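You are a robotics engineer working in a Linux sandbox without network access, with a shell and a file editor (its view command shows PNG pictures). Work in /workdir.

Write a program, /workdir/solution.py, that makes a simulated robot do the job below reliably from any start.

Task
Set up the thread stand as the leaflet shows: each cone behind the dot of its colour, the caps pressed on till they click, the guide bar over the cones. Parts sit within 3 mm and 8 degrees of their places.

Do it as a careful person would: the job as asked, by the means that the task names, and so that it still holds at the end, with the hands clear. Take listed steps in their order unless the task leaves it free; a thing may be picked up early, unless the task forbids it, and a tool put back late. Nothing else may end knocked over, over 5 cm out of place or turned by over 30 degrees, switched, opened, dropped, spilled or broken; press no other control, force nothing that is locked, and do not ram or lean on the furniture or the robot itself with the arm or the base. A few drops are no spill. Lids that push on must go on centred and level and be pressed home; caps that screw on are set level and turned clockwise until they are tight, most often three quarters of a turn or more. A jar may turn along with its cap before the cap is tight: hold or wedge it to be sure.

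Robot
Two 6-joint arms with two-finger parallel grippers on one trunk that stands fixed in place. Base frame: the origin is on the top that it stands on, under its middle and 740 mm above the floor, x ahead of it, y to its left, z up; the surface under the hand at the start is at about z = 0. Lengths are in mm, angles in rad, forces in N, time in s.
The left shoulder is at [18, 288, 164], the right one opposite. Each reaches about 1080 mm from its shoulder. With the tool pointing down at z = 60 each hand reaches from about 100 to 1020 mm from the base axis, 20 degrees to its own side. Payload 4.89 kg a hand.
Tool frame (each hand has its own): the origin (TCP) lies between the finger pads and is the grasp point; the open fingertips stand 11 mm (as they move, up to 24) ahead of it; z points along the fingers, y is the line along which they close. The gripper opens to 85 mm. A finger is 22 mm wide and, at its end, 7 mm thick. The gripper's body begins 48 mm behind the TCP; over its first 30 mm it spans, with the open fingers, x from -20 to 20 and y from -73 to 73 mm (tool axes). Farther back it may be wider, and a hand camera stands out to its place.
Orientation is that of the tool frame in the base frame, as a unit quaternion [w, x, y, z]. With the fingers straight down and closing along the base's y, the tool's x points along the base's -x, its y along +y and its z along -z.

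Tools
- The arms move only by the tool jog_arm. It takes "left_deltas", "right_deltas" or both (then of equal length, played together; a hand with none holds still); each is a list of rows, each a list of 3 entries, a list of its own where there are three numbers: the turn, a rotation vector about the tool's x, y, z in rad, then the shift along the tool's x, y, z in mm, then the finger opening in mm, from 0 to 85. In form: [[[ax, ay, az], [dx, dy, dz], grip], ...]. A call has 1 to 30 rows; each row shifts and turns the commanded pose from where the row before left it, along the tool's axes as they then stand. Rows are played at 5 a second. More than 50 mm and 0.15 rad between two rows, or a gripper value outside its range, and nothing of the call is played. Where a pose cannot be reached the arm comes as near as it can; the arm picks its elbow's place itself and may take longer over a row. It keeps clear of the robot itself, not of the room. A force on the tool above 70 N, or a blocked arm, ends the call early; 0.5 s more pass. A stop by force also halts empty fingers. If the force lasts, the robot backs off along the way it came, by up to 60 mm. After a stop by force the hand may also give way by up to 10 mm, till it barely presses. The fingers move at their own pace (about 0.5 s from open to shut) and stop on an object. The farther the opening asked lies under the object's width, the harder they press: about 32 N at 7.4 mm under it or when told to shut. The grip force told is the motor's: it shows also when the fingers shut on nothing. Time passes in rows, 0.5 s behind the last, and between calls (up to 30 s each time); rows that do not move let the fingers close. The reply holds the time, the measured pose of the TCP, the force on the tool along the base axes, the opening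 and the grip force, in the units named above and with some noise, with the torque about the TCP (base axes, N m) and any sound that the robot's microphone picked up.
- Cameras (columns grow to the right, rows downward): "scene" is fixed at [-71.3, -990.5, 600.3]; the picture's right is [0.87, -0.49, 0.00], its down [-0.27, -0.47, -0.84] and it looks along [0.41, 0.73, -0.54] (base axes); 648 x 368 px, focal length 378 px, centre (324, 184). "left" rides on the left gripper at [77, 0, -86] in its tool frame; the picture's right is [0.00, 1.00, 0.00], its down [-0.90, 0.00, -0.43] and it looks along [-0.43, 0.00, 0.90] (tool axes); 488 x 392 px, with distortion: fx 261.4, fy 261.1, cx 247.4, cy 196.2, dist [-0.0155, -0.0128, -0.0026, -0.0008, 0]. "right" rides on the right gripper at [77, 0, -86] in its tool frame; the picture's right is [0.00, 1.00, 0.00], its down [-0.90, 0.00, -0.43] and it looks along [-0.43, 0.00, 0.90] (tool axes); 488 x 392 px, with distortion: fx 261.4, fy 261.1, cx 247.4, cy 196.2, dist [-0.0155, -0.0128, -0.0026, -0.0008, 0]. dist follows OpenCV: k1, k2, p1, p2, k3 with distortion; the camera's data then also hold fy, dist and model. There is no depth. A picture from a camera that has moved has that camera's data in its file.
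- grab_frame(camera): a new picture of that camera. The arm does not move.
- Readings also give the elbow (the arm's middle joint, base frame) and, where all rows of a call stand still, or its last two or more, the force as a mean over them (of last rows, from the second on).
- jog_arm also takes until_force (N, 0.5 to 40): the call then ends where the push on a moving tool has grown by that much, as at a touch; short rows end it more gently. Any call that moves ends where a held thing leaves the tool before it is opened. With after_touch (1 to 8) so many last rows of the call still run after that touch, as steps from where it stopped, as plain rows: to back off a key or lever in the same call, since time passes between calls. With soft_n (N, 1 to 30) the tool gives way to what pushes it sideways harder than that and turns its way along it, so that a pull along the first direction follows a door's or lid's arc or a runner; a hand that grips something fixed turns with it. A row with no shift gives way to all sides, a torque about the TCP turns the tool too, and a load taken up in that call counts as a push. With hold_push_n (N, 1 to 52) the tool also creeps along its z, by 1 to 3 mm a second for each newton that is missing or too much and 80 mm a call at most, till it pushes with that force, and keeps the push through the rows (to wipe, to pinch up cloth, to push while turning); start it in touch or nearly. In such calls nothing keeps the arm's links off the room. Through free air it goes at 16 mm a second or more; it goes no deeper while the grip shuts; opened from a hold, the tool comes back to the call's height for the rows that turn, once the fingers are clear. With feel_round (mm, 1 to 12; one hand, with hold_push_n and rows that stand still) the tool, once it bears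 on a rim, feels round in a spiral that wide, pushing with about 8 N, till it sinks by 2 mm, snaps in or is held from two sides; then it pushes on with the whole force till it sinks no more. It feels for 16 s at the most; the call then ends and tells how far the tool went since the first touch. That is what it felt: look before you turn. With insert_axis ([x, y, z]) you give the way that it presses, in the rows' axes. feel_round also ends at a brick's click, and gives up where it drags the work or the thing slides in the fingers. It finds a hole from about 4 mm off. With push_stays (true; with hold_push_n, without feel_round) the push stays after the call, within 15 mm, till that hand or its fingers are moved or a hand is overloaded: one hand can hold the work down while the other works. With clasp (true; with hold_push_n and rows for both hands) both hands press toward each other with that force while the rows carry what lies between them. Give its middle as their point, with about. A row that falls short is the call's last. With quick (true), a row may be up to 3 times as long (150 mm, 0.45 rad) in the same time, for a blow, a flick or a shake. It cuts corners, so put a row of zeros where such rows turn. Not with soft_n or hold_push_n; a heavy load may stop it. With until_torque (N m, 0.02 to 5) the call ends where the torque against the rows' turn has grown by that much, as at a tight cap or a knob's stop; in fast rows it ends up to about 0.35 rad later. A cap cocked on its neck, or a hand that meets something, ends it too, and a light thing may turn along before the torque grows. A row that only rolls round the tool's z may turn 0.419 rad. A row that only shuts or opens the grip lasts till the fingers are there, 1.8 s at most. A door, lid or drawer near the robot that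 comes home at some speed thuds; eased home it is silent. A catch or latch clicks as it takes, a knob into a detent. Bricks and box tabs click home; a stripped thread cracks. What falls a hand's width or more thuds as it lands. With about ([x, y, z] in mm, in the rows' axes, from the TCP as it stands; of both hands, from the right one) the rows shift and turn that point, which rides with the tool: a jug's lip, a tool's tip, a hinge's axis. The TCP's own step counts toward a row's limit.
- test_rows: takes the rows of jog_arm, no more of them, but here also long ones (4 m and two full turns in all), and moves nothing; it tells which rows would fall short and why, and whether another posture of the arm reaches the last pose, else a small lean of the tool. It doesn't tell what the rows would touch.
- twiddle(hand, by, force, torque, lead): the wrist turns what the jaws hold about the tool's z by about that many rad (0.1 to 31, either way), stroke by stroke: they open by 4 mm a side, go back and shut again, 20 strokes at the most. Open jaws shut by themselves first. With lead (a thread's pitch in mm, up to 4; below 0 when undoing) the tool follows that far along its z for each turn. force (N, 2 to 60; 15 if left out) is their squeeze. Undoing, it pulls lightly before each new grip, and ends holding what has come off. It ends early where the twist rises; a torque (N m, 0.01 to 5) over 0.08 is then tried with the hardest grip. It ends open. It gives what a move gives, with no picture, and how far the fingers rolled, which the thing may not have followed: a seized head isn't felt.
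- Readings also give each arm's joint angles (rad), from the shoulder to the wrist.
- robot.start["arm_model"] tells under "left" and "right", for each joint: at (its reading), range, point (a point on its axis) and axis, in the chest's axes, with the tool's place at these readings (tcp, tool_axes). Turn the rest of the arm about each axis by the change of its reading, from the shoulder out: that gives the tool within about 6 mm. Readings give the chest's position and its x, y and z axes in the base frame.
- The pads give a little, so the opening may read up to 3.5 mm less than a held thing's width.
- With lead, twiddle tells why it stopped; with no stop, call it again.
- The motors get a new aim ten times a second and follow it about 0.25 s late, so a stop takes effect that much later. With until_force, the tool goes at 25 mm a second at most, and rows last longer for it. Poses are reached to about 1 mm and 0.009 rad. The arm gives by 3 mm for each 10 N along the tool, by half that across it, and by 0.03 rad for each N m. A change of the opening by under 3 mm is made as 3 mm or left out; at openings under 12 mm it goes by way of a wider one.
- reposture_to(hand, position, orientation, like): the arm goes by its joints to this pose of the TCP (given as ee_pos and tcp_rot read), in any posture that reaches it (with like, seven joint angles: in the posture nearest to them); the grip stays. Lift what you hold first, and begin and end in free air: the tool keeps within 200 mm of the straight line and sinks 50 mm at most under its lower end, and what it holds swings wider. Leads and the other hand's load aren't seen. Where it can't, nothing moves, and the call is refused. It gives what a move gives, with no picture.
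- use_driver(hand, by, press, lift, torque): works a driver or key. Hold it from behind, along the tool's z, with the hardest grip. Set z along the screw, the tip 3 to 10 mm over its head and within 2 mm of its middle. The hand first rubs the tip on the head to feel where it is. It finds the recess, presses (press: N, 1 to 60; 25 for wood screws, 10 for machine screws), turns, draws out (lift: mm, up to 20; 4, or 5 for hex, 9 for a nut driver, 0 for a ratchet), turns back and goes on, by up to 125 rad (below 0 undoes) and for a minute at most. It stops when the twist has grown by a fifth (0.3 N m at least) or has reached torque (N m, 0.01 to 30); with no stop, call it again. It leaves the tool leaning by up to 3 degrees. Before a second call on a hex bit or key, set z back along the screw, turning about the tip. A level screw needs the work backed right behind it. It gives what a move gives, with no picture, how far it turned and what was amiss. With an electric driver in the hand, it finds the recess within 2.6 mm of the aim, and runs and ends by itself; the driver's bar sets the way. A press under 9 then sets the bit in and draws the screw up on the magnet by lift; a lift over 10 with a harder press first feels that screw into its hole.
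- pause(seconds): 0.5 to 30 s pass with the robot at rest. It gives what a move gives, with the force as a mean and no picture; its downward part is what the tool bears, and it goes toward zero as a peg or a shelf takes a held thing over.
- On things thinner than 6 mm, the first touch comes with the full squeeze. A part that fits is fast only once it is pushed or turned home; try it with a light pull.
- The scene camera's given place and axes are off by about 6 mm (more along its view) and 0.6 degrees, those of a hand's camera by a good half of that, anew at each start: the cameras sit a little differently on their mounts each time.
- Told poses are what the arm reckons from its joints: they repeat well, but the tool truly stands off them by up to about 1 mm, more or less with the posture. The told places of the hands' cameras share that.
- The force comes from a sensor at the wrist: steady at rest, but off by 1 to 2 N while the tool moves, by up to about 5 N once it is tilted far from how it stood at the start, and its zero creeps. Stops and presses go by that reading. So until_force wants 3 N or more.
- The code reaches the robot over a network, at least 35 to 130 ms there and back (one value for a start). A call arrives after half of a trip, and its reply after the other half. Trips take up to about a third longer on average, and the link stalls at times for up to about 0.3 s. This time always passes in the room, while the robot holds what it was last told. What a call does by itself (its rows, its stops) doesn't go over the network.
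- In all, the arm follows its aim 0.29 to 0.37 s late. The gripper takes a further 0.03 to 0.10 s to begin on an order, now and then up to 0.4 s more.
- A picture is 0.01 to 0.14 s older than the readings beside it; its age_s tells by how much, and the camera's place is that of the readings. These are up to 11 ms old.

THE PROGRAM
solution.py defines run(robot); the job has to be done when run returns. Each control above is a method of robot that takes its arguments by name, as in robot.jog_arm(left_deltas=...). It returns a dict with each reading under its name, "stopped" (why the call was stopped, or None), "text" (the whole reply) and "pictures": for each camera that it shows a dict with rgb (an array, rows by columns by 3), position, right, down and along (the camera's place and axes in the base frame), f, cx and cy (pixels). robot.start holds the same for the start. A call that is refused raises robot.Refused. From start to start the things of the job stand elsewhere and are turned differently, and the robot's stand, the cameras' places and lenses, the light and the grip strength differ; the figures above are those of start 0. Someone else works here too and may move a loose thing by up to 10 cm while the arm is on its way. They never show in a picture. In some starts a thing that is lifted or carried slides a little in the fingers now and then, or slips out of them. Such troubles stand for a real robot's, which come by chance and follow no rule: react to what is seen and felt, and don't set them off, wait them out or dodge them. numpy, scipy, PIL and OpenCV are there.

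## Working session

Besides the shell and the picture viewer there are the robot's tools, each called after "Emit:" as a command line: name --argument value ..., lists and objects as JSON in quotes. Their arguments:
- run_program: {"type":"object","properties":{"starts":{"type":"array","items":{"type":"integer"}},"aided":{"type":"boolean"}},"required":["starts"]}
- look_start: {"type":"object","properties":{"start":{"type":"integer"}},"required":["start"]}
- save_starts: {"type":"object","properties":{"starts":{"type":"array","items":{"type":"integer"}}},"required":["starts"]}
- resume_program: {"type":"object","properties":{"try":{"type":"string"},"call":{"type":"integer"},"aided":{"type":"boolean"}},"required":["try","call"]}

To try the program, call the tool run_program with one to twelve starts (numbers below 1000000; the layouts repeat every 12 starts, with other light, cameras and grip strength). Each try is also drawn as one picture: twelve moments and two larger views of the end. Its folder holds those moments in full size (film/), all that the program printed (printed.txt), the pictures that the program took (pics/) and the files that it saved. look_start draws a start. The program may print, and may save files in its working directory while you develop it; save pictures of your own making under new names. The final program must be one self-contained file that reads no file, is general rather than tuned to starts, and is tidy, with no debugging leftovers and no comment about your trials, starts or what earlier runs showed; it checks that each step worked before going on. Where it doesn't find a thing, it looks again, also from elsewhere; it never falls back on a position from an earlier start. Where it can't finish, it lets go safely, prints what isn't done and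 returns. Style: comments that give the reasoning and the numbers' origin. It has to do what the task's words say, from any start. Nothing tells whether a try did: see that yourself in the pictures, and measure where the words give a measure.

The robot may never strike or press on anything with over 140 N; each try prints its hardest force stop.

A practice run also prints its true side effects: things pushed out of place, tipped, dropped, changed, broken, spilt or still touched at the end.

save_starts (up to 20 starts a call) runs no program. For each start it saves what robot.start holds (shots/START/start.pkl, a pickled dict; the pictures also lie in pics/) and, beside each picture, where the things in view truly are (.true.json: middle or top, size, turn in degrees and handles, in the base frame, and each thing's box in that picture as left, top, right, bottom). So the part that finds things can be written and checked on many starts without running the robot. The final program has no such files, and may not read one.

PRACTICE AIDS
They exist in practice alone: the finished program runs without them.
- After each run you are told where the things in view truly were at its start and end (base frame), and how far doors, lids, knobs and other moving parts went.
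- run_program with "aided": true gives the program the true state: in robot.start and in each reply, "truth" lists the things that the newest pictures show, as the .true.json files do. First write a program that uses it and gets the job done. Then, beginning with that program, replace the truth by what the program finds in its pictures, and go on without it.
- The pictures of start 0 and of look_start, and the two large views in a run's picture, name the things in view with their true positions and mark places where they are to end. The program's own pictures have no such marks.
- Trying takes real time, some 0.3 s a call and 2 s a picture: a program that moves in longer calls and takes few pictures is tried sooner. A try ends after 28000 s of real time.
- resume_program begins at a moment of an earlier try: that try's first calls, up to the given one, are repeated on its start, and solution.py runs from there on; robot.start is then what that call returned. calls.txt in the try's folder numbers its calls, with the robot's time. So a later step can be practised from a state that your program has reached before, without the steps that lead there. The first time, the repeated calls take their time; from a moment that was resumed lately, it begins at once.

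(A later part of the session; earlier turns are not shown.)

```bash
cd /workdir; cat dev/src/20_view.py dev/src/30_find.py
```

```text
# ---------------------------------------------------------------------------------------------------------------
# Pictures.
# ---------------------------------------------------------------------------------------------------------------

# log(red / green) and log(blue / green) of each colour less those of the table top, which cancels a camera's cast.
# Red, wood and yellow have a paler entry too, for their blurred edges.
TINTS = np.array([(TABLE, 0, 0), (GREY, 0.19, -0.12), (WOOD, 0.55, -0.55), (GREEN, -0.42, -0.5), (BLUE, -0.15, 0.42),
                  (RED, 1.2, -0.17), (RED, 0.8, -0.12), (WOOD, 0.42, -0.38),
                  (YELLOW, 0.42, -1.15), (YELLOW, 0.28, -0.75)], np.float32)


class View:
    """A picture of a hand camera, with a colour name for every pixel; the robot's own parts count as hidden."""

    def __init__(self, arm, picture, capsules):
        self.arm = arm
        self.tool = frame_of(*arm.measured())
        self.told_point = np.array(picture['position'], float)
        self.told_axes = Rotation.from_matrix(np.array([picture[k] for k in ('right', 'down', 'along')]).T).as_matrix()
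        self.focal = np.array([picture['f'], picture.get('fy', picture['f'])])
        self.centre = np.array([picture['cx'], picture['cy']])
        self.distortion = picture.get('dist', [0] * 5)
        self.rgb = np.asarray(picture['rgb'], np.float32)
        self.smooth = cv2.GaussianBlur(self.rgb, (0, 0), 0.8)
        self.labels = self.name_colours(self.hidden(capsules))

    def camera(self, mount=None):
        mount = self.arm.mount if mount is None else mount
        return self.told_point + self.told_axes @ mount[:3], self.told_axes @ turn(mount[3:])

    def depth(self, points):
        point, frame = self.camera()
        return (points - point) @ frame[:, 2]

    def project(self, points, mount=None):
        point, frame = self.camera(mount)
        local = (points - point) @ frame
        # The lens model holds inside the picture only, so far-off directions are clipped to just outside it.
        depth = np.maximum(local[..., 2], np.hypot(local[..., 0], local[..., 1]) / 2.5 + 1e-6)
        x, y = local[..., 0] / depth, local[..., 1] / depth
        k1, k2, p1, p2 = self.distortion[:4]
        r2 = np.minimum(x * x + y * y, 2.0)
        gain = 1 + k1 * r2 + k2 * r2 * r2
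        return np.stack([x * gain + 2 * p1 * x * y + p2 * (r2 + 2 * x * x),
                         y * gain + 2 * p2 * x * y + p1 * (r2 + 2 * y * y)], -1) * self.focal + self.centre

    def cover(self, pieces, grow=0):
        """The pixels that these convex pieces cover."""
        mask = np.zeros(self.rgb.shape[:2], np.uint8)
        for points in pieces:
            if self.depth(points).max() > 10:
                hull = cv2.convexHull(np.round(self.project(points)).astype(np.int32))
                cv2.fillConvexPoly(mask, hull, 1)
        return cv2.dilate(mask, np.ones((2 * grow + 1,) * 2, np.uint8)) > 0

    def hidden(self, capsules):
        hand = [placed(self.tool, piece.reshape(-1, 3)) for piece in hand_pieces(self.arm.width)[:-2]]
        ball = unit(box_corners(*[(-1, 0.01, 1)] * 3))
        arms = [(middle + 1.1 * radius * ball) for start, end, radius in capsules
                for middle in capsule_points(start, end) if self.depth(middle) > 1.2 * radius]
        # Till the camera is calibrated, the fingers may show some 12 pixels from where they are expected.
        return self.cover(arms, 2) | self.cover(hand, 3 if self.arm.mount.any() else 14)

    def name_colours(self, hidden):
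        level = np.log(self.smooth + 4)
        tint = level[..., [0, 2]] - level[..., [1]]
        light = level.mean(2)
        if self.arm.table_tint is None:
            # A camera's first picture shows the middle of the table, whose tint is thus the commonest one.
            counts, a, b = np.histogram2d(*tint[~hidden].T, bins=100, range=[(-1, 1)] * 2)
            i, j = np.unravel_index(cv2.GaussianBlur(counts, (0, 0), 1).argmax(), counts.shape)
            self.arm.table_tint = np.median(tint[~hidden & (np.abs(tint - (a[i], b[j])).max(2) < 0.07)], 0)
        distances = np.linalg.norm((tint - self.arm.table_tint)[..., None, :] - TINTS[:, 1:], axis=-1)
        labels = TINTS[distances.argmin(-1), 0].astype(np.uint8)
        table = (distances[..., 0] < 0.06) & ~hidden
        if table.mean() > 0.03:
            self.arm.table_light = np.median(light[table])
        light -= self.arm.table_light
        # Felt is about 0.55 as bright as the table and white plastic 1.5 times; near black the tint is mere noise.
        labels[(labels == GREY) & (light > -0.25)] = WHITE
        labels[(light < -1.0) & (distances[..., 0] < 0.35)] = GREY
        # In a pixel that is half table and half dark grey, the brighter table sets most of the tint.
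        labels[(labels == TABLE) & (light < -0.3) & (distances[..., 1] < 0.16)] = GREY
        labels[hidden] = labels[[0, -1]] = labels[:, [0, -1]] = HIDDEN      # the rim stands for all beyond it
        return labels

    @staticmethod
    def pick(image, pixels):
        index = np.clip(pixels + 0.5, 0, np.array(image.shape[::-1]) - 1).astype(int)
        return image[index[..., 1], index[..., 0]]

    def label_at(self, pixels):
        return self.pick(self.labels, pixels)

    def colour_at(self, pixels):
        grid = pixels.astype(np.float32)
        return cv2.remap(self.smooth, grid[..., 0], grid[..., 1], cv2.INTER_LINEAR, borderMode=cv2.BORDER_REPLICATE)

    def outline(self, kind, frame, rims=False, spacing=3.0):
        """Points of a thing (in its own frame) that lie on its outline here, their normals in the picture, and the
        colours inside them."""
        loops = [(colour, points, True) for colour, points in PIECES[kind]]
        loops += [(WHITE, rim, False) for rim in RIMS.get(kind, []) if rims]
        hulls = []
        for colour, points, solid in loops:
            pixels = self.project(placed(frame, points))
            order = cv2.convexHull(pixels.astype(np.float32), returnPoints=False)[:, 0]
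            edges = np.roll(pixels[order], -1, 0) - pixels[order]
            hulls.append((colour, points[order], pixels[order], edges, unit(edges[:, ::-1] * [1, -1] + 1e-12), solid))
        found = []
        for colour, points, _, edges, normals, solid in hulls:
            run = np.r_[0, np.cumsum(np.linalg.norm(edges, axis=1))]
            stations = np.arange(0, run[-1], max(spacing, run[-1] / 150))
            edge = np.searchsorted(run, stations, 'right') - 1
            share = ((stations - run[edge]) / np.diff(run)[edge])[:, None]
            samples = points[edge] * (1 - share) + np.roll(points, -1, 0)[edge] * share
            beside = self.project(placed(frame, samples)) + 1.5 * normals[edge]
            free = np.full(len(samples), colour != METAL or kind == 'mast')
            for _, other, corners, _, other_normals, other_solid in hulls:
                if solid and other_solid and other is not points:
                    free &= (beside @ other_normals.T - (corners * other_normals).sum(1)).max(1) > 0
            found.append((samples[free], normals[edge][free], np.full(free.sum(), colour)))
        return [np.concatenate(column) for column in zip(*found)]


def agreement(views, kind, frames, behind=()):
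    """For each of some nearby frames, the share of the outline that has the thing's colour inside and none outside.
    Stretches in front of the pieces `behind`, which have the same colour, are left out."""
    good, seen = np.zeros(len(frames)), np.zeros(len(frames))
    for view in views:
        points, normals, colours = view.outline(kind, frames[len(frames) // 2])
        pixels = view.project(placed(frames, points))
        inside, outside = view.label_at(pixels - 1.8 * normals), view.label_at(pixels + 2.6 * normals)
        visible = (inside != HIDDEN) & (outside != HIDDEN) & (colours == PIECES[kind][0][0])
        if behind:
            visible &= ~view.pick(view.cover(behind, 4), pixels)
        good += (visible & (inside == colours) & (outside != colours)).sum(1)
        seen += visible.sum(1)
    return good / (seen + 5)


def best_place(views, kind, frame, reach, step, turns=(0.0,)):
    """The place within `reach` of a guess at which a thing agrees best with the pictures."""
    shifts = np.arange(-int(reach / step), int(reach / step) + 1) * step
    best = Thing(kind, frame, 0.0)
    for angle in turns:
        frames = np.repeat((frame_of(frame[:3, 3], turn(angle * UP) @ frame[:3, :3]))[None], len(shifts) ** 2, 0)
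        frames[:, :3, 3] += box_corners(shifts, shifts, (0,))
        scores = agreement(views, kind, frames)
        if scores.max() > best.match:
            best = Thing(kind, frames[scores >= 0.97 * scores.max()].mean(0), scores.max())
    return best


# ---------------------------------------------------------------------------------------------------------------
# Finding things. Patches of colour on which several views agree give guesses; the outlines then decide.
# ---------------------------------------------------------------------------------------------------------------

CELL = 3.0
GRID = np.stack(np.meshgrid(np.arange(-30, 760, CELL), np.arange(-800, 800, CELL), indexing='ij'), -1)
GOOD_MATCH = 0.6


class Plan:
    """The views as seen from above: which colour they show at each place of a level plane."""

    def __init__(self, views):
        self.views, self.levels = views, {}

    def patches(self, colour, z, least, most):
        """The places (n by 2) of each patch of a colour at a height, if its area lies within the bounds."""
        if z not in self.levels:
            points = np.dstack([GRID, np.full(GRID.shape[:2], z)])
            self.levels[z] = np.array([view.label_at(view.project(points)) for view in self.views])
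        labels = self.levels[z]
        mask = (labels == colour).sum(0) > 0.55 * (labels != HIDDEN).sum(0)
        count, index, stats, _ = cv2.connectedComponentsWithStats(mask.astype(np.uint8), connectivity=4)
        return [GRID[index == i] for i in range(1, count) if least < stats[i, cv2.CC_STAT_AREA] * CELL ** 2 < most]


def long_side(places):
    """Middle of a patch's bounding rectangle, and the bearing across its long side."""
    middle, (width, height), degrees = cv2.minAreaRect(places.astype(np.float32))
    return np.array([*middle, 0.0]), np.radians(degrees) + (np.pi / 2 if width > height else 0)


def find_stand(views):
    """The stand and the colours of its dots: four dots of different colours in a row along the edge of a white plate.
    Each view is searched by itself, as this comes before the cameras are calibrated."""
    best, best_colours = Thing('stand', np.eye(4), 0.0), None
    for view in views:
        plan = Plan([view])
        dots = [(colour, patch.mean(0)) for colour in THREADS for patch in plan.patches(colour, DOT_Z, 35, 450)]
        for (_, first), (_, last) in itertools.permutations(dots, 2):
            if abs(np.linalg.norm(last - first) - np.ptp(ROW)) > 12:
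                continue
            frame = upright([*(first + last) / 2, 0], np.arctan2(first[0] - last[0], last[1] - first[1]))
            colours = [next((colour for colour, dot in dots if np.linalg.norm(dot - place[:2]) < 8), None)
                       for place in placed(frame, [(0, y, 0) for y in ROW])]
            match = agreement([view], 'stand', frame[None])[0] if set(colours) == set(THREADS) else 0
            if match > best.match:
                best, best_colours = Thing('stand', frame, match), colours
    return (best, best_colours) if best.match > 0.4 else (None, None)


def find_leaflet(plan, stand):
    """The leaflet, by its foot: the straight near edge of the large white patch that is not the stand."""
    best = None
    for patch in plan.patches(WHITE, 0.0, 15000, np.inf):
        if np.linalg.norm(patch - placed(stand.frame, (PIN_X, 0, 0))[:2], axis=1).min() < 30:
            patch = patch[placed(np.linalg.inv(stand.frame), np.c_[patch, np.zeros(len(patch))])[:, 0] > 135]
        edge = np.array([patch[patch[:, 1] == y].min(0) for y in np.unique(patch[:, 1])])
        lines = [(edge[i], unit(edge[i + 40] - edge[i])) for i in range(0, len(edge) - 40, 5)]
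        runs = [edge[np.abs((edge - start) @ (along[1], -along[0])) < 6] for start, along in lines]
        run = max(runs, key=len, default=[])
        if len(run) * CELL > 250:
            guess = upright([*(run[0] + run[-1]) / 2, 0], -np.arctan(np.polyfit(run[:, 1], run[:, 0], 1)[0]))
            found = best_place(plan.views, 'leaflet', guess, 16, 4)
            if best is None or found.match > best.match:
                best = found
    return best


def find_parts(plan, keep_off):
    """Every loose part that stands as it should, outside the footprints of the things in `keep_off`."""
    guesses = []                       # kind, frame, turns to try
    for kinds, colour, z, area in ((('pad', 'holder'), GREY, 6.0, 1800), (('cap',), WHITE, 6.0, 1100),
                                   *(((name,), colour, 45.0, 2000) for colour, name in THREADS.items())):
        for patch in plan.patches(colour, z, 0.3 * area, 5 * area):
            # A patch too large for one part may be two that touch.
            middles = [patch.mean(0)]
            if len(patch) * CELL ** 2 > 1.6 * area:
                middles += list(cv2.kmeans(patch.astype(np.float32), 2, None, (cv2.TERM_CRITERIA_MAX_ITER, 20, 0), 2,
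                                           cv2.KMEANS_PP_CENTERS)[2])
            guesses += [(kind, upright([*middle, 0]), (0.0,)) for kind in kinds for middle in middles]
    for patch in plan.patches(WOOD, 18.0, 1200, 8000):
        guesses.append(('block', upright([*patch.mean(0), 0]), np.radians(np.arange(-45, 45, 5))))
    for patch in plan.patches(WHITE, 6.0, 3000, 12000):
        middle, yaw = long_side(patch)
        for frame in (upright(middle, yaw), upright(middle, yaw + np.pi)):
            guesses.append(('bar', frame @ frame_of((25.5, 0, 0)), np.radians([-1, 0, 1])))
    found = [best_place(plan.views, kind, frame, 10, 2, turns) for kind, frame, turns in guesses
             if not any(gap(frame[:2, 3], thing) < 8 for thing in keep_off)]
    parts = []
    for thing in sorted(found, key=lambda thing: -thing.match):
        if thing.match > GOOD_MATCH and all(gap(thing.point[:2], other) > 5 for other in parts):
            parts.append(thing)
    return parts


def gap(place, thing):
    """Distance from a place on the table to a thing's footprint; below zero inside it."""
    hulls = [cv2.convexHull(points[:, :2].astype(np.float32)) for points in thing.pieces()]
    return -max(cv2.pointPolygonTest(hull, tuple(map(float, place)), True) for hull in hulls)
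```

```bash
cd /workdir; cat dev/src/40_measure.py dev/src/50_room.py
```

```text
# ---------------------------------------------------------------------------------------------------------------
# Measuring: edges to a fraction of a pixel, the stand's dots, and the cameras' true places on their mounts.
# ---------------------------------------------------------------------------------------------------------------

MOUNT_SPREAD = np.array([3, 3, 6, 0.006, 0.006, 0.006])       # a hand camera's told place is about this far off


def contrast(view, pixels, normals):
    """How much the colour changes across these pixels, in levels a pixel."""
    ahead, behind = view.colour_at(pixels + 0.75 * normals), view.colour_at(pixels - 0.75 * normals)
    return np.linalg.norm(ahead - behind, axis=-1) / 1.5


def nearest_edges(view, pixels, normals, reach):
    """For each pixel, the way along its normal to the strongest edge within reach, and that edge's contrast."""
    steps = np.arange(-reach - 1, reach + 1.01, 0.25)
    slope = contrast(view, pixels[:, None] + steps[:, None] * normals[:, None], normals[:, None])
    slope = cv2.GaussianBlur(slope, (5, 1), 1.0)
    peak = slope[:, 2:-2].argmax(1) + 2
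    before, top, after = (slope[np.arange(len(peak)), peak + i] for i in (-2, 0, 2))
    way = steps[peak] + 0.25 * np.clip((after - before) / (2 * top - before - after + 1e-6), -1, 1)
    return way, np.where((top >= before) & (top >= after), top, 0)


def dots_in(view, stand, colours, reach):
    """The pixel of each dot that shows whole within `reach` pixels of where it is expected, by its place in the row."""
    found = {}
    for index, colour in enumerate(colours):
        rim = view.project(placed(stand.frame, circle(DOT_RADIUS, DOT_Z, (0, ROW[index]))))
        middle = view.project(placed(stand.frame, (0, ROW[index], DOT_Z)))
        area = cv2.contourArea(rim.astype(np.float32))
        _, _, stats, middles = cv2.connectedComponentsWithStats((view.labels == colour).astype(np.uint8))
        near = [m for m, s in zip(middles[1:], stats[1:, cv2.CC_STAT_AREA])
                if 0.2 < s / area < 1.6 and np.linalg.norm(m - middle) < reach]
        if not near:
            continue
        shift = min(near, key=lambda m: np.linalg.norm(m - middle)) - middle
        tangents = np.roll(rim, -1, 0) - np.roll(rim, 1, 0)
        normals = unit(tangents[:, ::-1] * [1, -1])
        normals *= np.sign(((rim - middle) * normals).sum())
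        # Only where white plate lies round the dot: the plate's edge is near, and a pin or a cone may cross it.
        free = view.label_at(rim + shift + 3 * normals) == WHITE
        if free.mean() < 0.6:
            continue
        rim, normals = rim[free], normals[free]
        model = np.c_[normals, np.ones(len(rim))]       # shift, and swelling by blur
        for _ in range(3):
            way, _ = nearest_edges(view, rim + shift, normals, 1)
            fit = np.linalg.lstsq(model, way, rcond=None)[0]
            shift = shift + fit[:2]
        if np.std(way - model @ fit) < 0.3 and abs(fit[2]) < 0.8:
            found[index] = middle + shift
    return found


def fit_stand(views, stand, colours, reach, calibrate=False):
    """The stand as its dots in these views of one camera place it, or None if they don't show where they should.
    With `calibrate`, the camera's place on its mount is fitted as well."""
    seen = [(view, dots) for view in views if (dots := dots_in(view, stand, colours, reach))]
    if sum(len(dots) for _, dots in seen) < (8 if calibrate else 2):
        return None
    arm = views[0].arm

    def misfit(x):
        frame = upright(x[:3], x[3])
        pixels = [view.project(placed(frame, (0, ROW[i], DOT_Z)), x[4:] if calibrate else None) - pixel
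                  for view, dots in seen for i, pixel in dots.items()]
        # What is known beforehand, weighed against 0.25 pixels: the table's height to 0.7 mm, the stand's turn
        # (of use where only two dots show) to 0.01, and the mount as well as it is told.
        known = [x[2] / 0.7, (x[3] - stand.yaw) / 0.01, *(x[4:] / MOUNT_SPREAD[:len(x) - 4])]
        return np.r_[np.ravel(pixels), 0.25 * np.array(known)]

    start = np.r_[stand.point, stand.yaw, arm.mount if calibrate else []]
    fit = least_squares(misfit, start, loss='soft_l1', f_scale=0.5, x_scale='jac')
    if np.percentile(np.abs(fit.fun), 90) > 1.2:
        return None
    if calibrate:
        arm.mount = fit.x[4:]
    return Thing('stand', upright(fit.x[:3], fit.x[3]))


def fit_outline(views, kind, frame_at, spread, start=None, reaches=(4, 2, 1.5)):
    """Fits the numbers x of frame_at(x) so that a thing's outline and rims lie on the pictures' edges; `spread` says
    how far each is expected from zero. Returns them and the share of the visible outline that found an edge."""
    spread = np.asarray(spread, float)
    x, share = np.zeros(len(spread)) if start is None else np.array(start, float), 0.0
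    for reach in reaches:
        marks = []
        for view in views:
            points, normals, _ = view.outline(kind, frame_at(x), rims=True, spacing=2)
            pixels = view.project(placed(frame_at(x), points))
            shown = view.label_at(pixels) != HIDDEN
            if shown.any():
                way, strength = nearest_edges(view, pixels[shown], normals[shown], reach)
                edges = pixels[shown] + way[:, None] * normals[shown]
                marks.append((view, points[shown], normals[shown], edges, np.clip((strength - 1.5) / 6, 0, 1)))
        if not marks:
            return x, 0.0
        weights = np.concatenate([mark[4] for mark in marks])

        def misses(x):
            frame = frame_at(x)
            return np.concatenate([((view.project(placed(frame, points)) - edges) * normals).sum(1)
                                   for view, points, normals, edges, _ in marks])

        def misfit(x):
            # Wrong edges count little (Cauchy's loss), and neighbouring ones err alike, so each counts as 1.5 pixels.
            miss = misses(x)
            return np.r_[weights * np.sign(miss) * 0.6 * np.sqrt(np.log1p((miss / 0.6) ** 2)) / 1.5, x / spread]

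        x = least_squares(misfit, x, x_scale=spread, max_nfev=15).x
        share = np.mean((np.abs(misses(x)) < 1) & (weights > 0.1))
    return x, share


# ---------------------------------------------------------------------------------------------------------------
# Keeping clear. Everything stands on the table, so a map of heights will do: a pose that is clear in it is also
# clear all the way up from there.
# ---------------------------------------------------------------------------------------------------------------

class Room:
    CORNER, SIZE, CELL = np.array([-400.0, -1100.0]), (750, 1100), 2.0

    def __init__(self, things):
        self.pieces = sorted((points for thing in things for points in thing.pieces()), key=lambda p: p[:, 2].max())
        # The wall is somewhere behind the leaflet, so the arms stay in front of the leaflet's back.
        self.wall = max([p[:, 0].max() for thing in things if thing.kind == 'leaflet' for p in thing.pieces()] + [740])
        self.maps = {}

    def heights(self, margin):
        """The map with every footprint widened by a margin."""
        if margin not in self.maps:
            heights = np.full(self.SIZE, -np.inf, np.float32)
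            for points in self.pieces:
                widened = (points[:, None, :2] + circle(margin, 0, count=12)[:, :2]).reshape(-1, 2)
                hull = cv2.convexHull(np.round((widened - self.CORNER)[:, ::-1] / self.CELL * 16).astype(np.int32))
                cv2.fillConvexPoly(heights, hull, float(points[:, 2].max()), shift=4)
            heights[int((self.wall - margin - self.CORNER[0]) / self.CELL):] = 5000
            self.maps[margin] = heights
        return self.maps[margin]

    def overlap(self, points, margin):
        """How far these points would have to rise to be over everything within the margin of them."""
        cells = np.clip(np.round((points[:, :2] - self.CORNER) / self.CELL).astype(int), 0, np.array(self.SIZE) - 1)
        return (self.heights(margin)[cells[:, 0], cells[:, 1]] - points[:, 2]).max()

    def arm_overlap(self, links, q, tool_points, margin):
        """The same for an arm at a pose: its links, and the points that ride with its tool."""
        return max(self.overlap(placed(frame_of(q[:3], axes(q)), tool_points), margin),
                   *(self.overlap(capsule_points(start, end) - radius * UP, radius + 5) for start, end, radius in links[2:]))


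def distance_to(capsules, points):
    """Least distance from some points to the surfaces of some capsules."""
    least = np.inf
    for start, end, radius in capsules:
        along = np.clip((points - start) @ (end - start) / ((end - start) @ (end - start)), 0, 1)
        least = min(least, np.linalg.norm(points - start - along[:, None] * (end - start), axis=1).min() - radius)
    return least


def self_clearance(links, q, tool_points, others):
    """Least distance from an arm's hand, load and wrist to its own foot and upper arm, and to other capsules."""
    near = links[:3] + others
    return min(distance_to(near, placed(frame_of(q[:3], axes(q)), tool_points[::4])),
               *(distance_to(near, capsule_points(start, end)) - radius for start, end, radius in links[5:]))
```

```bash
cd /workdir; cat dev/src/60_job.py
```

```text
# ---------------------------------------------------------------------------------------------------------------
# The job.
# ---------------------------------------------------------------------------------------------------------------

@dataclass(frozen=True)
class Handling:
    opening: float                     # before the grip: some 5 mm free on each side, more where it may lean
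    width: float                       # of the part where it is held
    tip_z: float                       # of the fingertips over the part's underside
    entry: float                       # of the underside when it reaches what it goes on or into
    seat: float                        # of the underside when it is home
    squeeze: float = 0.0               # the opening asked for; 0 gives the full 32 N


HANDLING = {
    # Felt squashes, and its hole with it: at 46 of 54 mm the pad is held with 3 N; from 42 mm on it binds on the pin.
    'pad': Handling(64, 46.4, 1.8, PIN_TOP, PLATE_TOP, squeeze=46),
    'holder': Handling(41, 29, 31, PIN_TOP, PLATE_TOP + 9),
    **{name: Handling(58, 44.5, 73, PIN_TOP, PLATE_TOP + 13) for name in THREADS.values()},
    'cap': Handling(33, 22, 5.2, PIN_TOP, 137),
    'mast': Handling(30, 12, 170, SOCKET_TOP, PLATE_TOP),
    'bar': Handling(38, 24, 5.5, PLATE_TOP + MAST_LENGTH, PLATE_TOP + MAST_LENGTH - 20),
}

# Poses of the left hand (mirrored for the right) that show the table from the arms' feet to the leaflet. They are
# high enough to need no knowledge of what stands there.
SURVEY = [(340, 40, 420, 0, 0.3), (430, 190, 420, 0, 0), (400, 330, 420, -0.2, 0.5), (400, 590, 420, 0.25, 0.4),
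          (450, 470, 420, 0, 0.05)]
PARK = (420, 520, 430, 0, 0)
# Poses in the stand's frame whose heights, turns and leans tell a camera's shift from its turn.
CALIBRATION = [(20, -30, 290, 0.9, 0), (20, 30, 290, -0.9, 0), (40, 0, 300, 0, 0.5), (43, -40, 190, 0, 0),
               (43, 40, 190, 0, 0.4)]
# The chamfers catch a part within about 1.5 mm, so places 2 mm apart leave no gap; depth (x) is the least sure.
PECKS = [(0, 0), (0, 0), (2, 0), (-2, 0), (1, 1.8), (-1, -1.8), (1, -1.8), (-1, 1.8), (4, 0), (-4, 0)]
TOUCH = 4.0                            # the force reading is off by up to 2 N while the tool moves
HOVER = 70.0
TRIES = 6


class Job:
    def __init__(self, robot):
        self.robot = robot
        self.arms = [Arm(robot, hand) for hand in ('left', 'right')]
        self.active = None             # the arm at work; the other is parked
        self.stand = self.colours = self.leaflet = None
        self.loose = []
        self.fitted = {}               # by kind and place; in the stand's frame
        self.taken = None              # the part last taken as it stood, and the pose that took it

    # --- Moving ------------------------------------------------------------------------------------------------

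    def things(self):
        on_stand = [Thing(thing.kind, self.stand.frame @ thing.frame) for thing in self.fitted.values()]
        return [thing for thing in (self.stand, self.leaflet) if thing] + on_stand + self.loose

    def other(self, arm):
        return self.arms[1 - self.arms.index(arm)]

    @staticmethod
    def parked(arm):
        return np.array(PARK) * [1, arm.side, 1, 1, 1]

    @staticmethod
    def tool_points(arm):
        points = [hand_points(HANDLING[arm.load.kind].width if arm.load else arm.opening)]
        for piece in arm.load.pieces() if arm.load else []:
            points += [np.linspace(piece, np.roll(piece, k, 0), 200 // len(piece) + 1).reshape(-1, 3) for k in (2, 4)]
        return np.vstack(points)

    def is_free(self, arm, q, points, margin=0):
        """Whether a pose is in reach, with hand and load clear of the robot. The robot keeps its links apart by
        itself, but it doesn't know what the hand holds."""
        links, other = arm.links(q), self.other(arm)
        return links is not None and self_clearance(links, q, points, POST + other.links(self.parked(other))) > margin

    def route(self, arm, goal, then=()):
        """Straight up, across at a height that clears everything by 20 mm, and straight down to the goal.
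        None if the arm can't go that way and on through the poses `then`."""
        room, points = Room(self.things()), self.tool_points(arm)
        start, goal = arm.q, arm.unwound(goal)
        flat = arm.sweep(raised(start, -start[2]), raised(goal, -goal[2]))
        least = max(room.overlap(placed(frame_of(q[:3], axes(q)), points), 15) for q in flat) + 20
        low, high = sorted((start[2], goal[2]))
        levels = [max(least, z) for z in (high, low, 150)] + [least + extra for extra in (50, 100, 200)]
        for level in dict.fromkeys(levels):
            path = [raised(q, level) for q in flat]
            if all(self.is_free(arm, q, points) for q in path[1:]) \
                    and all(room.arm_overlap(arm.links(q), q, points, 15) < -19 for q in path[1:]) \
                    and arm.can_follow(path + [goal, *then]):
                return path + [goal]
        return None

    def travel(self, arm, goal):
        self.use(arm)
        path = self.route(arm, goal)
        if path is None:
            raise Trouble(f'no clear way for the {arm.hand} arm to {goal[:3].round()}')
        arm.follow(path)

    def use(self, arm):
        if self.active not in (None, arm):
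            self.travel(self.active, self.parked(self.active))
        self.active = arm

    @staticmethod
    def lower(arm, depth, step=5, guard=TOUCH):
        """Straight down. Returns True if it touched something."""
        return arm.follow([raised(arm.q, -depth)], step, guard)

    # --- Looking -----------------------------------------------------------------------------------------------

    def look(self, arm):
        picture = self.robot.grab_frame(camera=arm.hand)['pictures'][arm.hand]
        other = self.other(arm)
        return View(arm, picture, POST + (arm.links(arm.q) or [])[:5] + (other.links(other.q) or []))

    def survey_views(self):
        views = []
        for arm in sorted(self.arms, key=lambda arm: arm is not self.active):
            for q in np.array(SURVEY) * [1, arm.side, 1, arm.side, 1]:
                self.travel(arm, q)
                if arm.opening < 85:
                    arm.grip(85)
                views.append(self.look(arm))
        return views

    def find_things(self, views):
        plan = Plan(views)
        self.leaflet = find_leaflet(plan, self.stand) or self.leaflet
        self.loose = find_parts(plan, [thing for thing in (self.stand, self.leaflet) if thing])
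        if not any(kind == 'mast' for kind, _ in self.fitted):
            self.loose += [Thing('mast', block.frame @ frame_of(MAST_IN_BLOCK * UP))
                           for block in self.loose if block.kind == 'block']

    def get_ready(self):
        """Lifts the hands clear, finds everything and calibrates both cameras."""
        for arm in self.arms:
            arm.follow([raised(arm.q, PARK[2] - arm.q[2])])
        for arm in self.arms:
            arm.follow(arm.sweep(arm.q, self.parked(arm)))
        views = self.survey_views()
        stand, self.colours = find_stand(views)
        if stand is None:
            raise Trouble('the stand is not to be seen')
        for arm in self.arms:
            self.stand = fit_stand([view for view in views if view.arm is arm], stand, self.colours, 25, True) or stand
        self.find_things(views)
        for arm in self.arms[::-1]:
            own = [view for view in views if view.arm is arm]
            for q in CALIBRATION:
                self.travel(arm, pose(placed(self.stand.frame, q[:3]), self.stand.yaw + q[3], q[4]))
                own.append(self.look(arm))
            stand = fit_stand(own, self.stand, self.colours, 25, True)
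            if stand is None:
                raise Trouble('the dots do not agree between the pictures')
            self.stand = stand
        self.find_things(views)

    def survey(self):
        views = self.survey_views()
        stand = fit_stand(views, self.stand, self.colours, 10) or find_stand(views)[0]
        if stand is None:
            raise Trouble('the stand is not to be seen')
        self.stand = stand
        self.find_things(views)

    def see_stand(self, view):
        stand = fit_stand([view], self.stand, self.colours, 10)
        if stand is None:
            raise Trouble('the dots are not where they were')
        self.stand = stand

    # --- Taking ------------------------------------------------------------------------------------------------

    @staticmethod
    def grip_pose(thing, yaw, tilt):
        """The pose at which the fingers take a thing. A leaning finger takes it near its lowest corner."""
        handling = HANDLING[thing.kind]
        aside = 7.7 * min(1.0, tilt / 0.6)
        spot = placed(thing.frame, handling.tip_z * UP) + (11 - aside) * np.sin(tilt) * UP
        return pose(spot - axes(pose(spot, yaw, tilt)) @ (-aside, 0, fingertip(handling.width)), yaw, tilt)

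    def plan_grip(self, thing, mouth):
        """The arm, grip and way there: as upright, roomy and little turned as the neighbours and the robot allow."""
        handling = HANDLING[thing.kind]
        room = Room([other for other in self.things() if other is not thing])
        points = np.vstack([hand_points(handling.opening), hand_points(handling.width)[::3]])
        yaws = thing.yaw + {'bar': np.zeros(1), 'mast': np.arange(4) * np.pi / 2}.get(thing.kind, np.arange(24) * np.pi / 12)
        options = []
        for arm, yaw, tilt in itertools.product(self.arms, yaws, (0, 0.3, 0.55, 0.75)):
            q = arm.unwound(self.grip_pose(thing, yaw, tilt))
            roll, links = abs(q[3] - arm.wrist(q)[2]), arm.links(q)
            fitting = pose(mouth + q[:3] - thing.point + 80 * UP, self.stand.yaw, tilt)
            if roll > 2.8 or not self.is_free(arm, q, points, 8) or not self.is_free(arm, fitting, points, 8):
                continue
            tightness = next((cost for margin, cost in ((9, 0), (5, 1.5), (2, 7)) if
                              room.arm_overlap(links, q, points, margin) < -3), None)
            if tightness is not None:
                reach = np.linalg.norm(q[:3] - arm.foot) + np.linalg.norm(mouth - arm.foot)
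                cost = tightness + 8 * tilt + 0.4 * roll + 0.3 * abs(q[3]) + reach / 250
                options.append((cost + 0.5 * (arm is not self.active), arm, q))
        for _, arm, q in sorted(options, key=lambda option: option[0])[:60]:
            self.use(arm)
            arm.opening = handling.opening
            path = self.route(arm, raised(q, HOVER), then=[q])
            if path:
                return arm, q, path
        raise Trouble(f'no grip on the {thing.kind} clears its neighbours')

    def locate(self, view, thing):
        """A thing's place from close by."""
        if thing.kind == 'mast':
            block = self.locate(view, Thing('block', upright(thing.point * [1, 1, 0], thing.yaw)))
            return self.locate_mast(view, block.frame @ frame_of(MAST_IN_BLOCK * UP))
        turns = np.radians(np.arange(-6, 7, 2)) if thing.kind in ('bar', 'block') else (0.0,)
        rough = best_place([view], thing.kind, thing.frame, 8, 1, turns)
        if rough.match < 0.5:
            note('locate', thing.kind, thing.frame, rough.match)
            raise Trouble(f'the {thing.kind} is not where it was')

        def frame_at(x):
            return upright(rough.point + x[:3], rough.yaw + x[3])

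        x, share = fit_outline([view], thing.kind, frame_at, (2, 2, 0.4, 0.03 if len(turns) > 1 else 1e-4))
        note('locate', thing.kind, frame_at(x), rough.match, share)
        return Thing(thing.kind, frame_at(x), share)

    @staticmethod
    def locate_mast(view, frame):
        """The mast stands loose in its hole and may lean by 0.03 either way."""
        def frame_at(x):
            return frame @ frame_of((0, 0, 0), turn((x[0], x[1], 0)))

        x, share = fit_outline([view], 'mast', frame_at, (0.02, 0.02), reaches=(8, 4, 2, 1.5))
        note('locate', 'mast', frame_at(x), x, share)
        return Thing('mast', frame_at(x), share)

    def take(self, thing, mouth):
        handling = HANDLING[thing.kind]
        arm, q, path = self.plan_grip(thing, mouth)
        arm.follow(path)
        seen = self.locate(self.look(arm), thing)
        q = self.grip_pose(seen, q[3] + (wrap(seen.yaw - thing.yaw) if thing.kind in ('bar', 'mast') else 0), q[4])
        arm.follow([raised(q, HOVER - 15)])
        if arm.follow([q], 5, TOUCH) and arm.q[2] > q[2] + 2:
            raise Trouble(f'the hand touched something {arm.q[2] - q[2]:.0f} mm short of the {thing.kind}')
        if np.linalg.norm(self.locate(self.look(arm), seen).point - seen.point) > 3:
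            raise Trouble(f'the {thing.kind} is not between the fingers')
        arm.grip(handling.squeeze)
        if not arm.holds() or abs(arm.width - handling.width) > 4:
            raise Trouble(f'the fingers shut to {arm.width} mm on the {thing.kind}')
        # The jaws bring the part to their middle, and square ones in line with them.
        held = np.linalg.inv(frame_of(*arm.measured())) @ seen.frame
        rise = unit(held[:3, 2] * [1, 0, 1])
        arm.load = Thing(thing.kind, frame_of(held[:3, 3] * [1, 0, 1], np.c_[np.cross([0, 1, 0], rise), [0, 1, 0], rise]))
        self.taken = seen, q
        self.loose.remove(thing)
        arm.follow([raised(arm.q, 40)], 10)
        return arm

    @staticmethod
    def let_go(arm):
        """Opens the fingers no wider than they came in."""
        arm.grip(HANDLING[arm.load.kind].opening)
        arm.load = None

    def put_back(self, arm):
        thing, q = self.taken
        self.travel(arm, self.pose_for_load(arm, thing.point + 45 * UP, q[3]))
        for aside in PECKS:                # only the mast has a hole to find
            self.bring(arm, thing.point + (*aside, 36))
            self.lower(arm, 45, 3)
            if self.load_point(arm)[2] < thing.point[2] + 20:
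                break
        self.let_go(arm)
        self.loose.append(thing)

    # --- Fitting -----------------------------------------------------------------------------------------------

    @staticmethod
    def pose_for_load(arm, point, yaw):
        """The pose at which the held part stands upright with its underside at a point."""
        rise = arm.load.frame[:3, 2]
        q = pose(point, yaw, np.arctan2(rise[0], -rise[2]))
        return pose(point - axes(q) @ arm.load.point, yaw, q[4])

    @staticmethod
    def load_point(arm):
        return placed(frame_of(*arm.measured()), arm.load.point)

    def bring(self, arm, point):
        """Moves the held part's underside to a point close by, reckoned from where the arm truly rests."""
        arm.follow([arm.q + [*(point - self.load_point(arm)), 0, 0]], 10, 2 * TOUCH)

    @staticmethod
    def measure_load(view):
        """Finds how the part sits in the fingers."""
        load = view.arm.load
        pivot = np.array([0, 0, fingertip(HANDLING[load.kind].width) - 5])
        squash = np.diag([1, view.arm.width / 54 if load.kind == 'pad' else 1, 1, 1])

        def held_at(x):
            return frame_of(pivot + x[:3], turn((0, x[3], 0))) @ frame_of(-pivot) @ load.frame

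        x, share = fit_outline([view], load.kind, lambda x: view.tool @ held_at(x) @ squash, (1, 0.5, 0.5, 0.01))
        note('load', load.kind, view.tool @ held_at(x) @ squash, x, share)
        if share < 0.3:
            raise Trouble(f'the {load.kind} does not sit in the fingers as it did')
        view.arm.load = Thing(load.kind, held_at(x), share)

    def enter(self, arm, place):
        """Lowers the held part 7 mm past the mouth of its place. If it lands on the rim, it is lifted, measured anew
        and tried beside there."""
        kind = arm.load.kind

        def over(height, aside=(0, 0)):
            return placed(self.stand.frame, (*np.add(place, aside), HANDLING[kind].entry + height))

        self.travel(arm, self.pose_for_load(arm, over(22), self.stand.yaw))
        for aside in PECKS:
            view = self.look(arm)
            self.see_stand(view)
            self.measure_load(view)
            arm.follow([self.pose_for_load(arm, over(18, aside), self.stand.yaw)])
            self.bring(arm, over(12, aside))
            self.bring(arm, over(4, aside))
            if not self.lower(arm, 11, step=1.5):
                # No touch is no proof: a lightly held pad tips out of the way, and the stand may have been moved.
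                view = self.look(arm)
                self.see_stand(view)
                self.measure_load(view)
                if np.linalg.norm(self.load_point(arm) - over(-7)) < 4:
                    return
            note('peck', kind, aside, self.load_point(arm) - over(0))
            arm.follow([raised(arm.q, over(22)[2] - self.load_point(arm)[2])], 10)
        raise Trouble(f'the {kind} does not go in')

    def put_on(self, arm, place):
        """Brings the held part to its place on the stand (x, y in the stand's frame) and lets go of it there."""
        kind = arm.load.kind
        handling = HANDLING[kind]
        clicks = arm.clicks
        self.enter(arm, place)

        def to_seat():
            return self.load_point(arm)[2] - self.stand.point[2] - handling.seat

        if kind in ('pad', 'holder'):
            # The pin's top comes up to the palm before a pad or a holder is down; these slide the last of the way.
            hand = placed(frame_of(arm.q[:3], axes(arm.q)), hand_points(handling.opening))
            room_below = -Room([self.stand]).overlap(hand, 3) - 5
            if self.lower(arm, min(room_below, to_seat() - 3), guard=8):
                raise Trouble(f'the {kind} sticks on its pin')
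        else:
            if to_seat() > 12:
                self.lower(arm, to_seat() - 6, guard=8)
            self.lower(arm, 16, step=1.5, guard=20 if kind == 'cap' else 6)
            if kind == 'cap' and arm.clicks == clicks:
                self.lower(arm, 16, step=1.5, guard=32)
            note('seat', kind, to_seat(), arm.clicks - clicks)
            if abs(to_seat()) > 3:
                raise Trouble(f'the {kind} stops {to_seat():.1f} mm over its seat')
        self.let_go(arm)
        self.fitted[kind, place] = Thing(kind, frame_of((*place, handling.seat)))

    def seen_in_place(self, kind, place):
        """Looks at a place on the stand. Returns the part, in the stand's frame, if it sits there."""
        handling, arm = HANDLING[kind], self.active
        back, height = {'holder': (100, 220), 'mast': (0, 275), 'bar': (40, 300)}.get(kind, (50, 220))
        self.travel(arm, pose(placed(self.stand.frame, (place[0] - back, place[1], height)), self.stand.yaw))
        view = self.look(arm)
        self.see_stand(view)
        frame = self.stand.frame @ frame_of((*place, handling.seat))
        if kind == 'bar':
            frame = self.stand.frame @ frame_of((SOCKET_X - 4.5, 0, handling.seat), turn((0, -0.07, 0)))
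        if kind == 'mast':
            seen = self.locate_mast(view, frame)
        else:
            behind = [p for t in self.things() if t.kind == 'pad' for p in t.pieces()] if kind == 'holder' else []
            x, share = fit_outline([view], kind, lambda x: frame @ frame_of(x[:3], turn((0, x[3], 0))), (2, 2, 2, 0.02))
            match = agreement([view], kind, frame[None], behind)[0]
            note('check', kind, frame, match, x, share)
            seen = Thing(kind, frame, share if kind in ('cap', 'bar') else match)
        return Thing(kind, np.linalg.inv(self.stand.frame) @ seen.frame) if seen.match > 0.45 else None

    def recover(self):
        """Frees the hand, and looks at the whole table again."""
        arm = self.active
        if arm.load and arm.holds():
            self.put_back(arm)
        elif arm.load:
            self.let_go(arm)
        self.survey()

    def fit(self, kind, place):
        for attempt in range(TRIES):
            try:
                if attempt:
                    self.recover()
                seen = attempt and self.seen_in_place(kind, place)
                if not seen:
                    mouth = placed(self.stand.frame, (*place, HANDLING[kind].entry))
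                    parts = [thing for thing in self.loose if thing.kind == kind]
                    if not parts:
                        raise Trouble(f'no {kind} is to be seen')
                    self.put_on(self.take(min(parts, key=lambda thing: np.linalg.norm(thing.point - mouth)), mouth), place)
                    seen = self.seen_in_place(kind, place)
                if seen:
                    self.fitted[kind, place] = seen
                    return
                del self.fitted[kind, place]
                raise Trouble(f'the {kind} does not show in its place')
            except Trouble as trouble:
                print(f'{kind}: {trouble}')
                note('trouble', kind, str(trouble))
                self.look(self.active)
                if attempt >= 2 and 'to be seen' in str(trouble): break
        raise Trouble(f'the {kind} could not be fitted')

    def steps(self):
        pins = [(PIN_X, y) for y in ROW]
        return ([('pad', pin) for pin in pins] + [('holder', pin) for pin in pins]
                + [(THREADS[colour], pin) for colour, pin in zip(self.colours, pins)] + [('cap', pin) for pin in pins]
                + [('mast', (SOCKET_X, 0)), ('bar', (SOCKET_X, 0))])

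    def run(self):
        try:
            self.get_ready()
            for kind, place in self.steps():
                if kind == 'bar':
                    place = tuple(placed(self.fitted['mast', place].frame, MAST_LENGTH * UP)[:2])
                self.fit(kind, place)
            self.travel(self.active, self.parked(self.active))
            print('done')
        except Trouble as trouble:
            print('not done:', trouble)


def run(robot):
    Job(robot).run()
```

```bash
cd /workdir; cat dev/dbg.py dev/lg.py dev/res.py dev/tr.py dev/ev.py; ls; ls runs 2>/dev/null | tail -30
```

```text
# ---- dev only -------------------------------------------------------------------------------------------------
import pickle as _pk, time as _tm
class _Spy:
    def __init__(s, r):
        s._r = r; s.log = []; s.n = 0; s.last = r.start
    def __getattr__(s, k):
        f = getattr(s._r, k)
        if k in ('start', 'Refused') or not callable(f): return f
        def call(**kw):
            out = f(**kw); s.n += 1
            if k == 'jog_arm': s.last = out
            s.log.append((s.n, k, kw, out, _NOTE[:])); _NOTE.clear()
            return out
        return call
_NOTE = []
def note(*a): _NOTE.append(a)
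_run = run
def run(robot):
    spy = _Spy(robot); globals()['SPY'] = spy; t = _tm.process_time()
    try:
        _run(spy)
    finally:
        spy.log.append((spy.n+1,'end',{},{},_NOTE[:]))
        _pk.dump(dict(start=robot.start, log=spy.log), open('log.pkl', 'wb'))
        print('cpu', round(_tm.process_time() - t))
import pickle,sys,glob,numpy as np,cv2
sys.path.insert(0,'/workdir/dev'); sys.path.insert(0,'/workdir')
from mont import mont
def load(run):
    f=glob.glob(f'/workdir/runs/{run}*/log.pkl')[0]
    return pickle.load(open(f,'rb'))
def pics(L):
    """list of dict(n,hand,pic,reading,truth,note)"""
    last=L['start']; out=[]
    for n,k,kw,r,note in L['log']:
        if k=='jog_arm': last=r
        if k=='grab_frame': out.append(dict(n=n,hand=kw['camera'],pic=r['pictures'][kw['camera']],reading=last,truth=r.get('truth',[]),note=note))
    return out
if __name__=='__main__':
    P=pics(load(sys.argv[1])); cols=int(sys.argv[2]); s=float(sys.argv[3])
    if len(sys.argv)>4:
        a=sys.argv[4:]; 
        want=set(sum([list(range(int(x.split('-')[0]),int(x.split('-')[-1])+1)) for x in a],[]))
        P=[p for p in P if p['n'] in want]
    mont([p['pic']['rgb'] for p in P],[f"{p['n']} {p['hand'][0]}" for p in P],cols,s,'/workdir/dev/a.png')
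# res.py RUN STEP : replays a try offline up to the start of step STEP (0..17), writes dev/xr.py, prints the call to resume from
import sys,pickle,glob,importlib.util,base64,io,contextlib
sys.path.insert(0,'/workdir/dev')
from lg import load
class Stop(BaseException): pass
class Fake:
    class Refused(Exception): pass
    def __init__(s,L): s.start=L['start']; s.log=L['log']; s.n=0
    def __getattr__(s,k):
        def call(**kw):
            n,kk,_,r,_=s.log[s.n]
            if kk!=k: print('replay diverges at',n,kk,k); raise Stop
            s.n+=1; return r
        return call
def module(run):
    f=glob.glob(f'/workdir/runs/{run}*/solution.py')[0]
    sp=importlib.util.spec_from_file_location('old',f); m=importlib.util.module_from_spec(sp); sys.modules['old']=m; sp.loader.exec_module(m); return m
def snap(j):
    T=lambda t: t and (t.kind,t.frame.tolist())
    return dict(arms=[(a.mount.tolist(),a.table_tint.tolist(),float(a.table_light)) for a in j.arms],active=j.arms.index(j.active),
        stand=T(j.stand),leaflet=T(j.leaflet),colours=[int(c) for c in j.colours],loose=[T(t) for t in j.loose],fitted=[((k[0],tuple(map(float,k[1]))),T(t)) for k,t in j.fitted.items()])
XR='''
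_S = %r
def _ready(j):
    T = lambda t: t and Thing(t[0], np.array(t[1]))
    for a, (m, t, l) in zip(j.arms, _S['arms']): a.mount, a.table_tint, a.table_light = np.array(m), np.array(t, np.float32), l
    j.active = j.arms[_S['active']]; j.stand = T(_S['stand']); j.leaflet = T(_S['leaflet']); j.colours = _S['colours']
    j.loose = [T(t) for t in _S['loose']]; j.fitted = {k: T(t) for k, t in _S['fitted']}
Job.get_ready = _ready
_steps = Job.steps
Job.steps = lambda j: _steps(j)[len(_S['fitted']):%d]
'''
if __name__=='__main__':
    run,step=sys.argv[1],int(sys.argv[2]); end=int(sys.argv[3]) if len(sys.argv)>3 else 18
    L=load(run); m=module(run); F=Fake(L); fit=m.Job.fit
    def hook(j,*a):
        if len(j.fitted)==step:
            open('/workdir/dev/xr.py','w').write(XR%(snap(j),end))
            n=F.n
            while L['log'][n-1][1]!='jog_arm': n-=1
            print('resume at call',n); raise Stop
        return fit(j,*a)
    m.Job.fit=hook
    try: m._run(F)
    except Stop: pass
# trace a run: python3 dev/tr.py RUN [from to] [-v]
from lg import *
import sol as S
np.set_printoptions(linewidth=200,suppress=True,precision=1)
a=[x for x in sys.argv[1:] if x[0]!='-']; V='-v' in sys.argv
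L=load(a[0]); lo=int(a[1]) if len(a)>1 else 0; hi=int(a[2]) if len(a)>2 else 1e9
def f(x):
    if isinstance(x,np.ndarray):
        if x.shape==(4,4): return f"[{x[0,3]:.1f} {x[1,3]:.1f} {x[2,3]:.1f} lean {np.degrees(x[0,2]):.1f} {np.degrees(x[1,2]):.1f}]"
        return str(np.round(x,3).tolist())
    if isinstance(x,(float,np.floating)): return f'{x:.2f}'
    return str(x)
for n,k,kw,r,notes in L['log']:
    if not lo<=n<=hi: continue
    for t in notes: print(n,'  #',*[f(x) for x in t if x is not None])
    if k=='jog_arm':
        h='left' if 'left_deltas' in kw else 'right'; rows=kw[h+'_deltas']
        heard=[l for l in r['text'].split('\n') if 'heard' in l or 'leant' in l]
        if V or r['stopped'] or heard:
            print(n,f"t{r['t']:.0f}",h[0],len(rows),'g',rows[-1][2],np.array(r[h+'_ee_pos']),'w',r[h+'_width'],'gf',r[h+'_gripper_force'],'F',np.array(r[h+'_contact_force']),(r['stopped'] or '')[:70],*heard)
    elif V and k=='grab_frame': print(n,'pic')
# ev.py RUN... : troubles, pecks and large in-hand shifts with the truth around them
from lg import *
NAME={'pad':'felt pad','holder':'cone holder','cap':'spool cap','mast':'square mast','bar':'thread guide bar',**{c:c+' thread cone' for c in('red','green','blue','yellow')}}
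for run in sys.argv[1:]:
    L=load(run); print('==',run); last=None; hand='left'
    for n,k,kw,r,notes in L['log']:
        for t in notes:
            if t[0]=='trouble':
                p=np.array(last[hand+'_ee_pos']); T=[u for u in last.get('truth',[]) if u['name']==NAME[t[1]]]
                u=min(T,key=lambda u:np.linalg.norm(p-u['centre'])) if T else None
                print(n,'T',t[2][:50],'| tcp',p.round().astype(int).tolist(),u and (np.int_(u['centre']).tolist(),u['tilt']))
            if t[0]=='peck': print(n,'peck',t[1],t[2],np.round(t[3],1))
            if t[0]=='load' and (np.abs(t[3][:3]).max()>1.6 or abs(t[3][3])>.02 or t[4]<.5): print(n,'load',t[1],np.round(t[3],2),round(t[4],2))
            if t[0]=='seat' and (abs(t[2])>1.6 or (t[1]=='cap' and not t[3])): print(n,'seat',t[1],round(t[2],1),t[3])
        if k=='jog_arm':
            last=r; hand='left' if 'left_deltas' in kw else 'right'
            for l in r['text'].split('\n'):
                if ('heard' in l and 'snap' not in l) or 'leant' in l: print(n,l[:90])
dev
pics
runs
shots
solution.py
start0
012_start24
012_start25
012_start26
012_start27
012_start28
012_start29
012_start30
012_start31
012_start32
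012_start33
012_start34
012_start35
013_start36
013_start37
014_start37
015_start36
015_start37
015_start38
015_start39
016_start36
017_start36
018_start37
018_start40
018_start41
018_start42
018_start43
018_start44
018_start45
018_start46
018_start47
```

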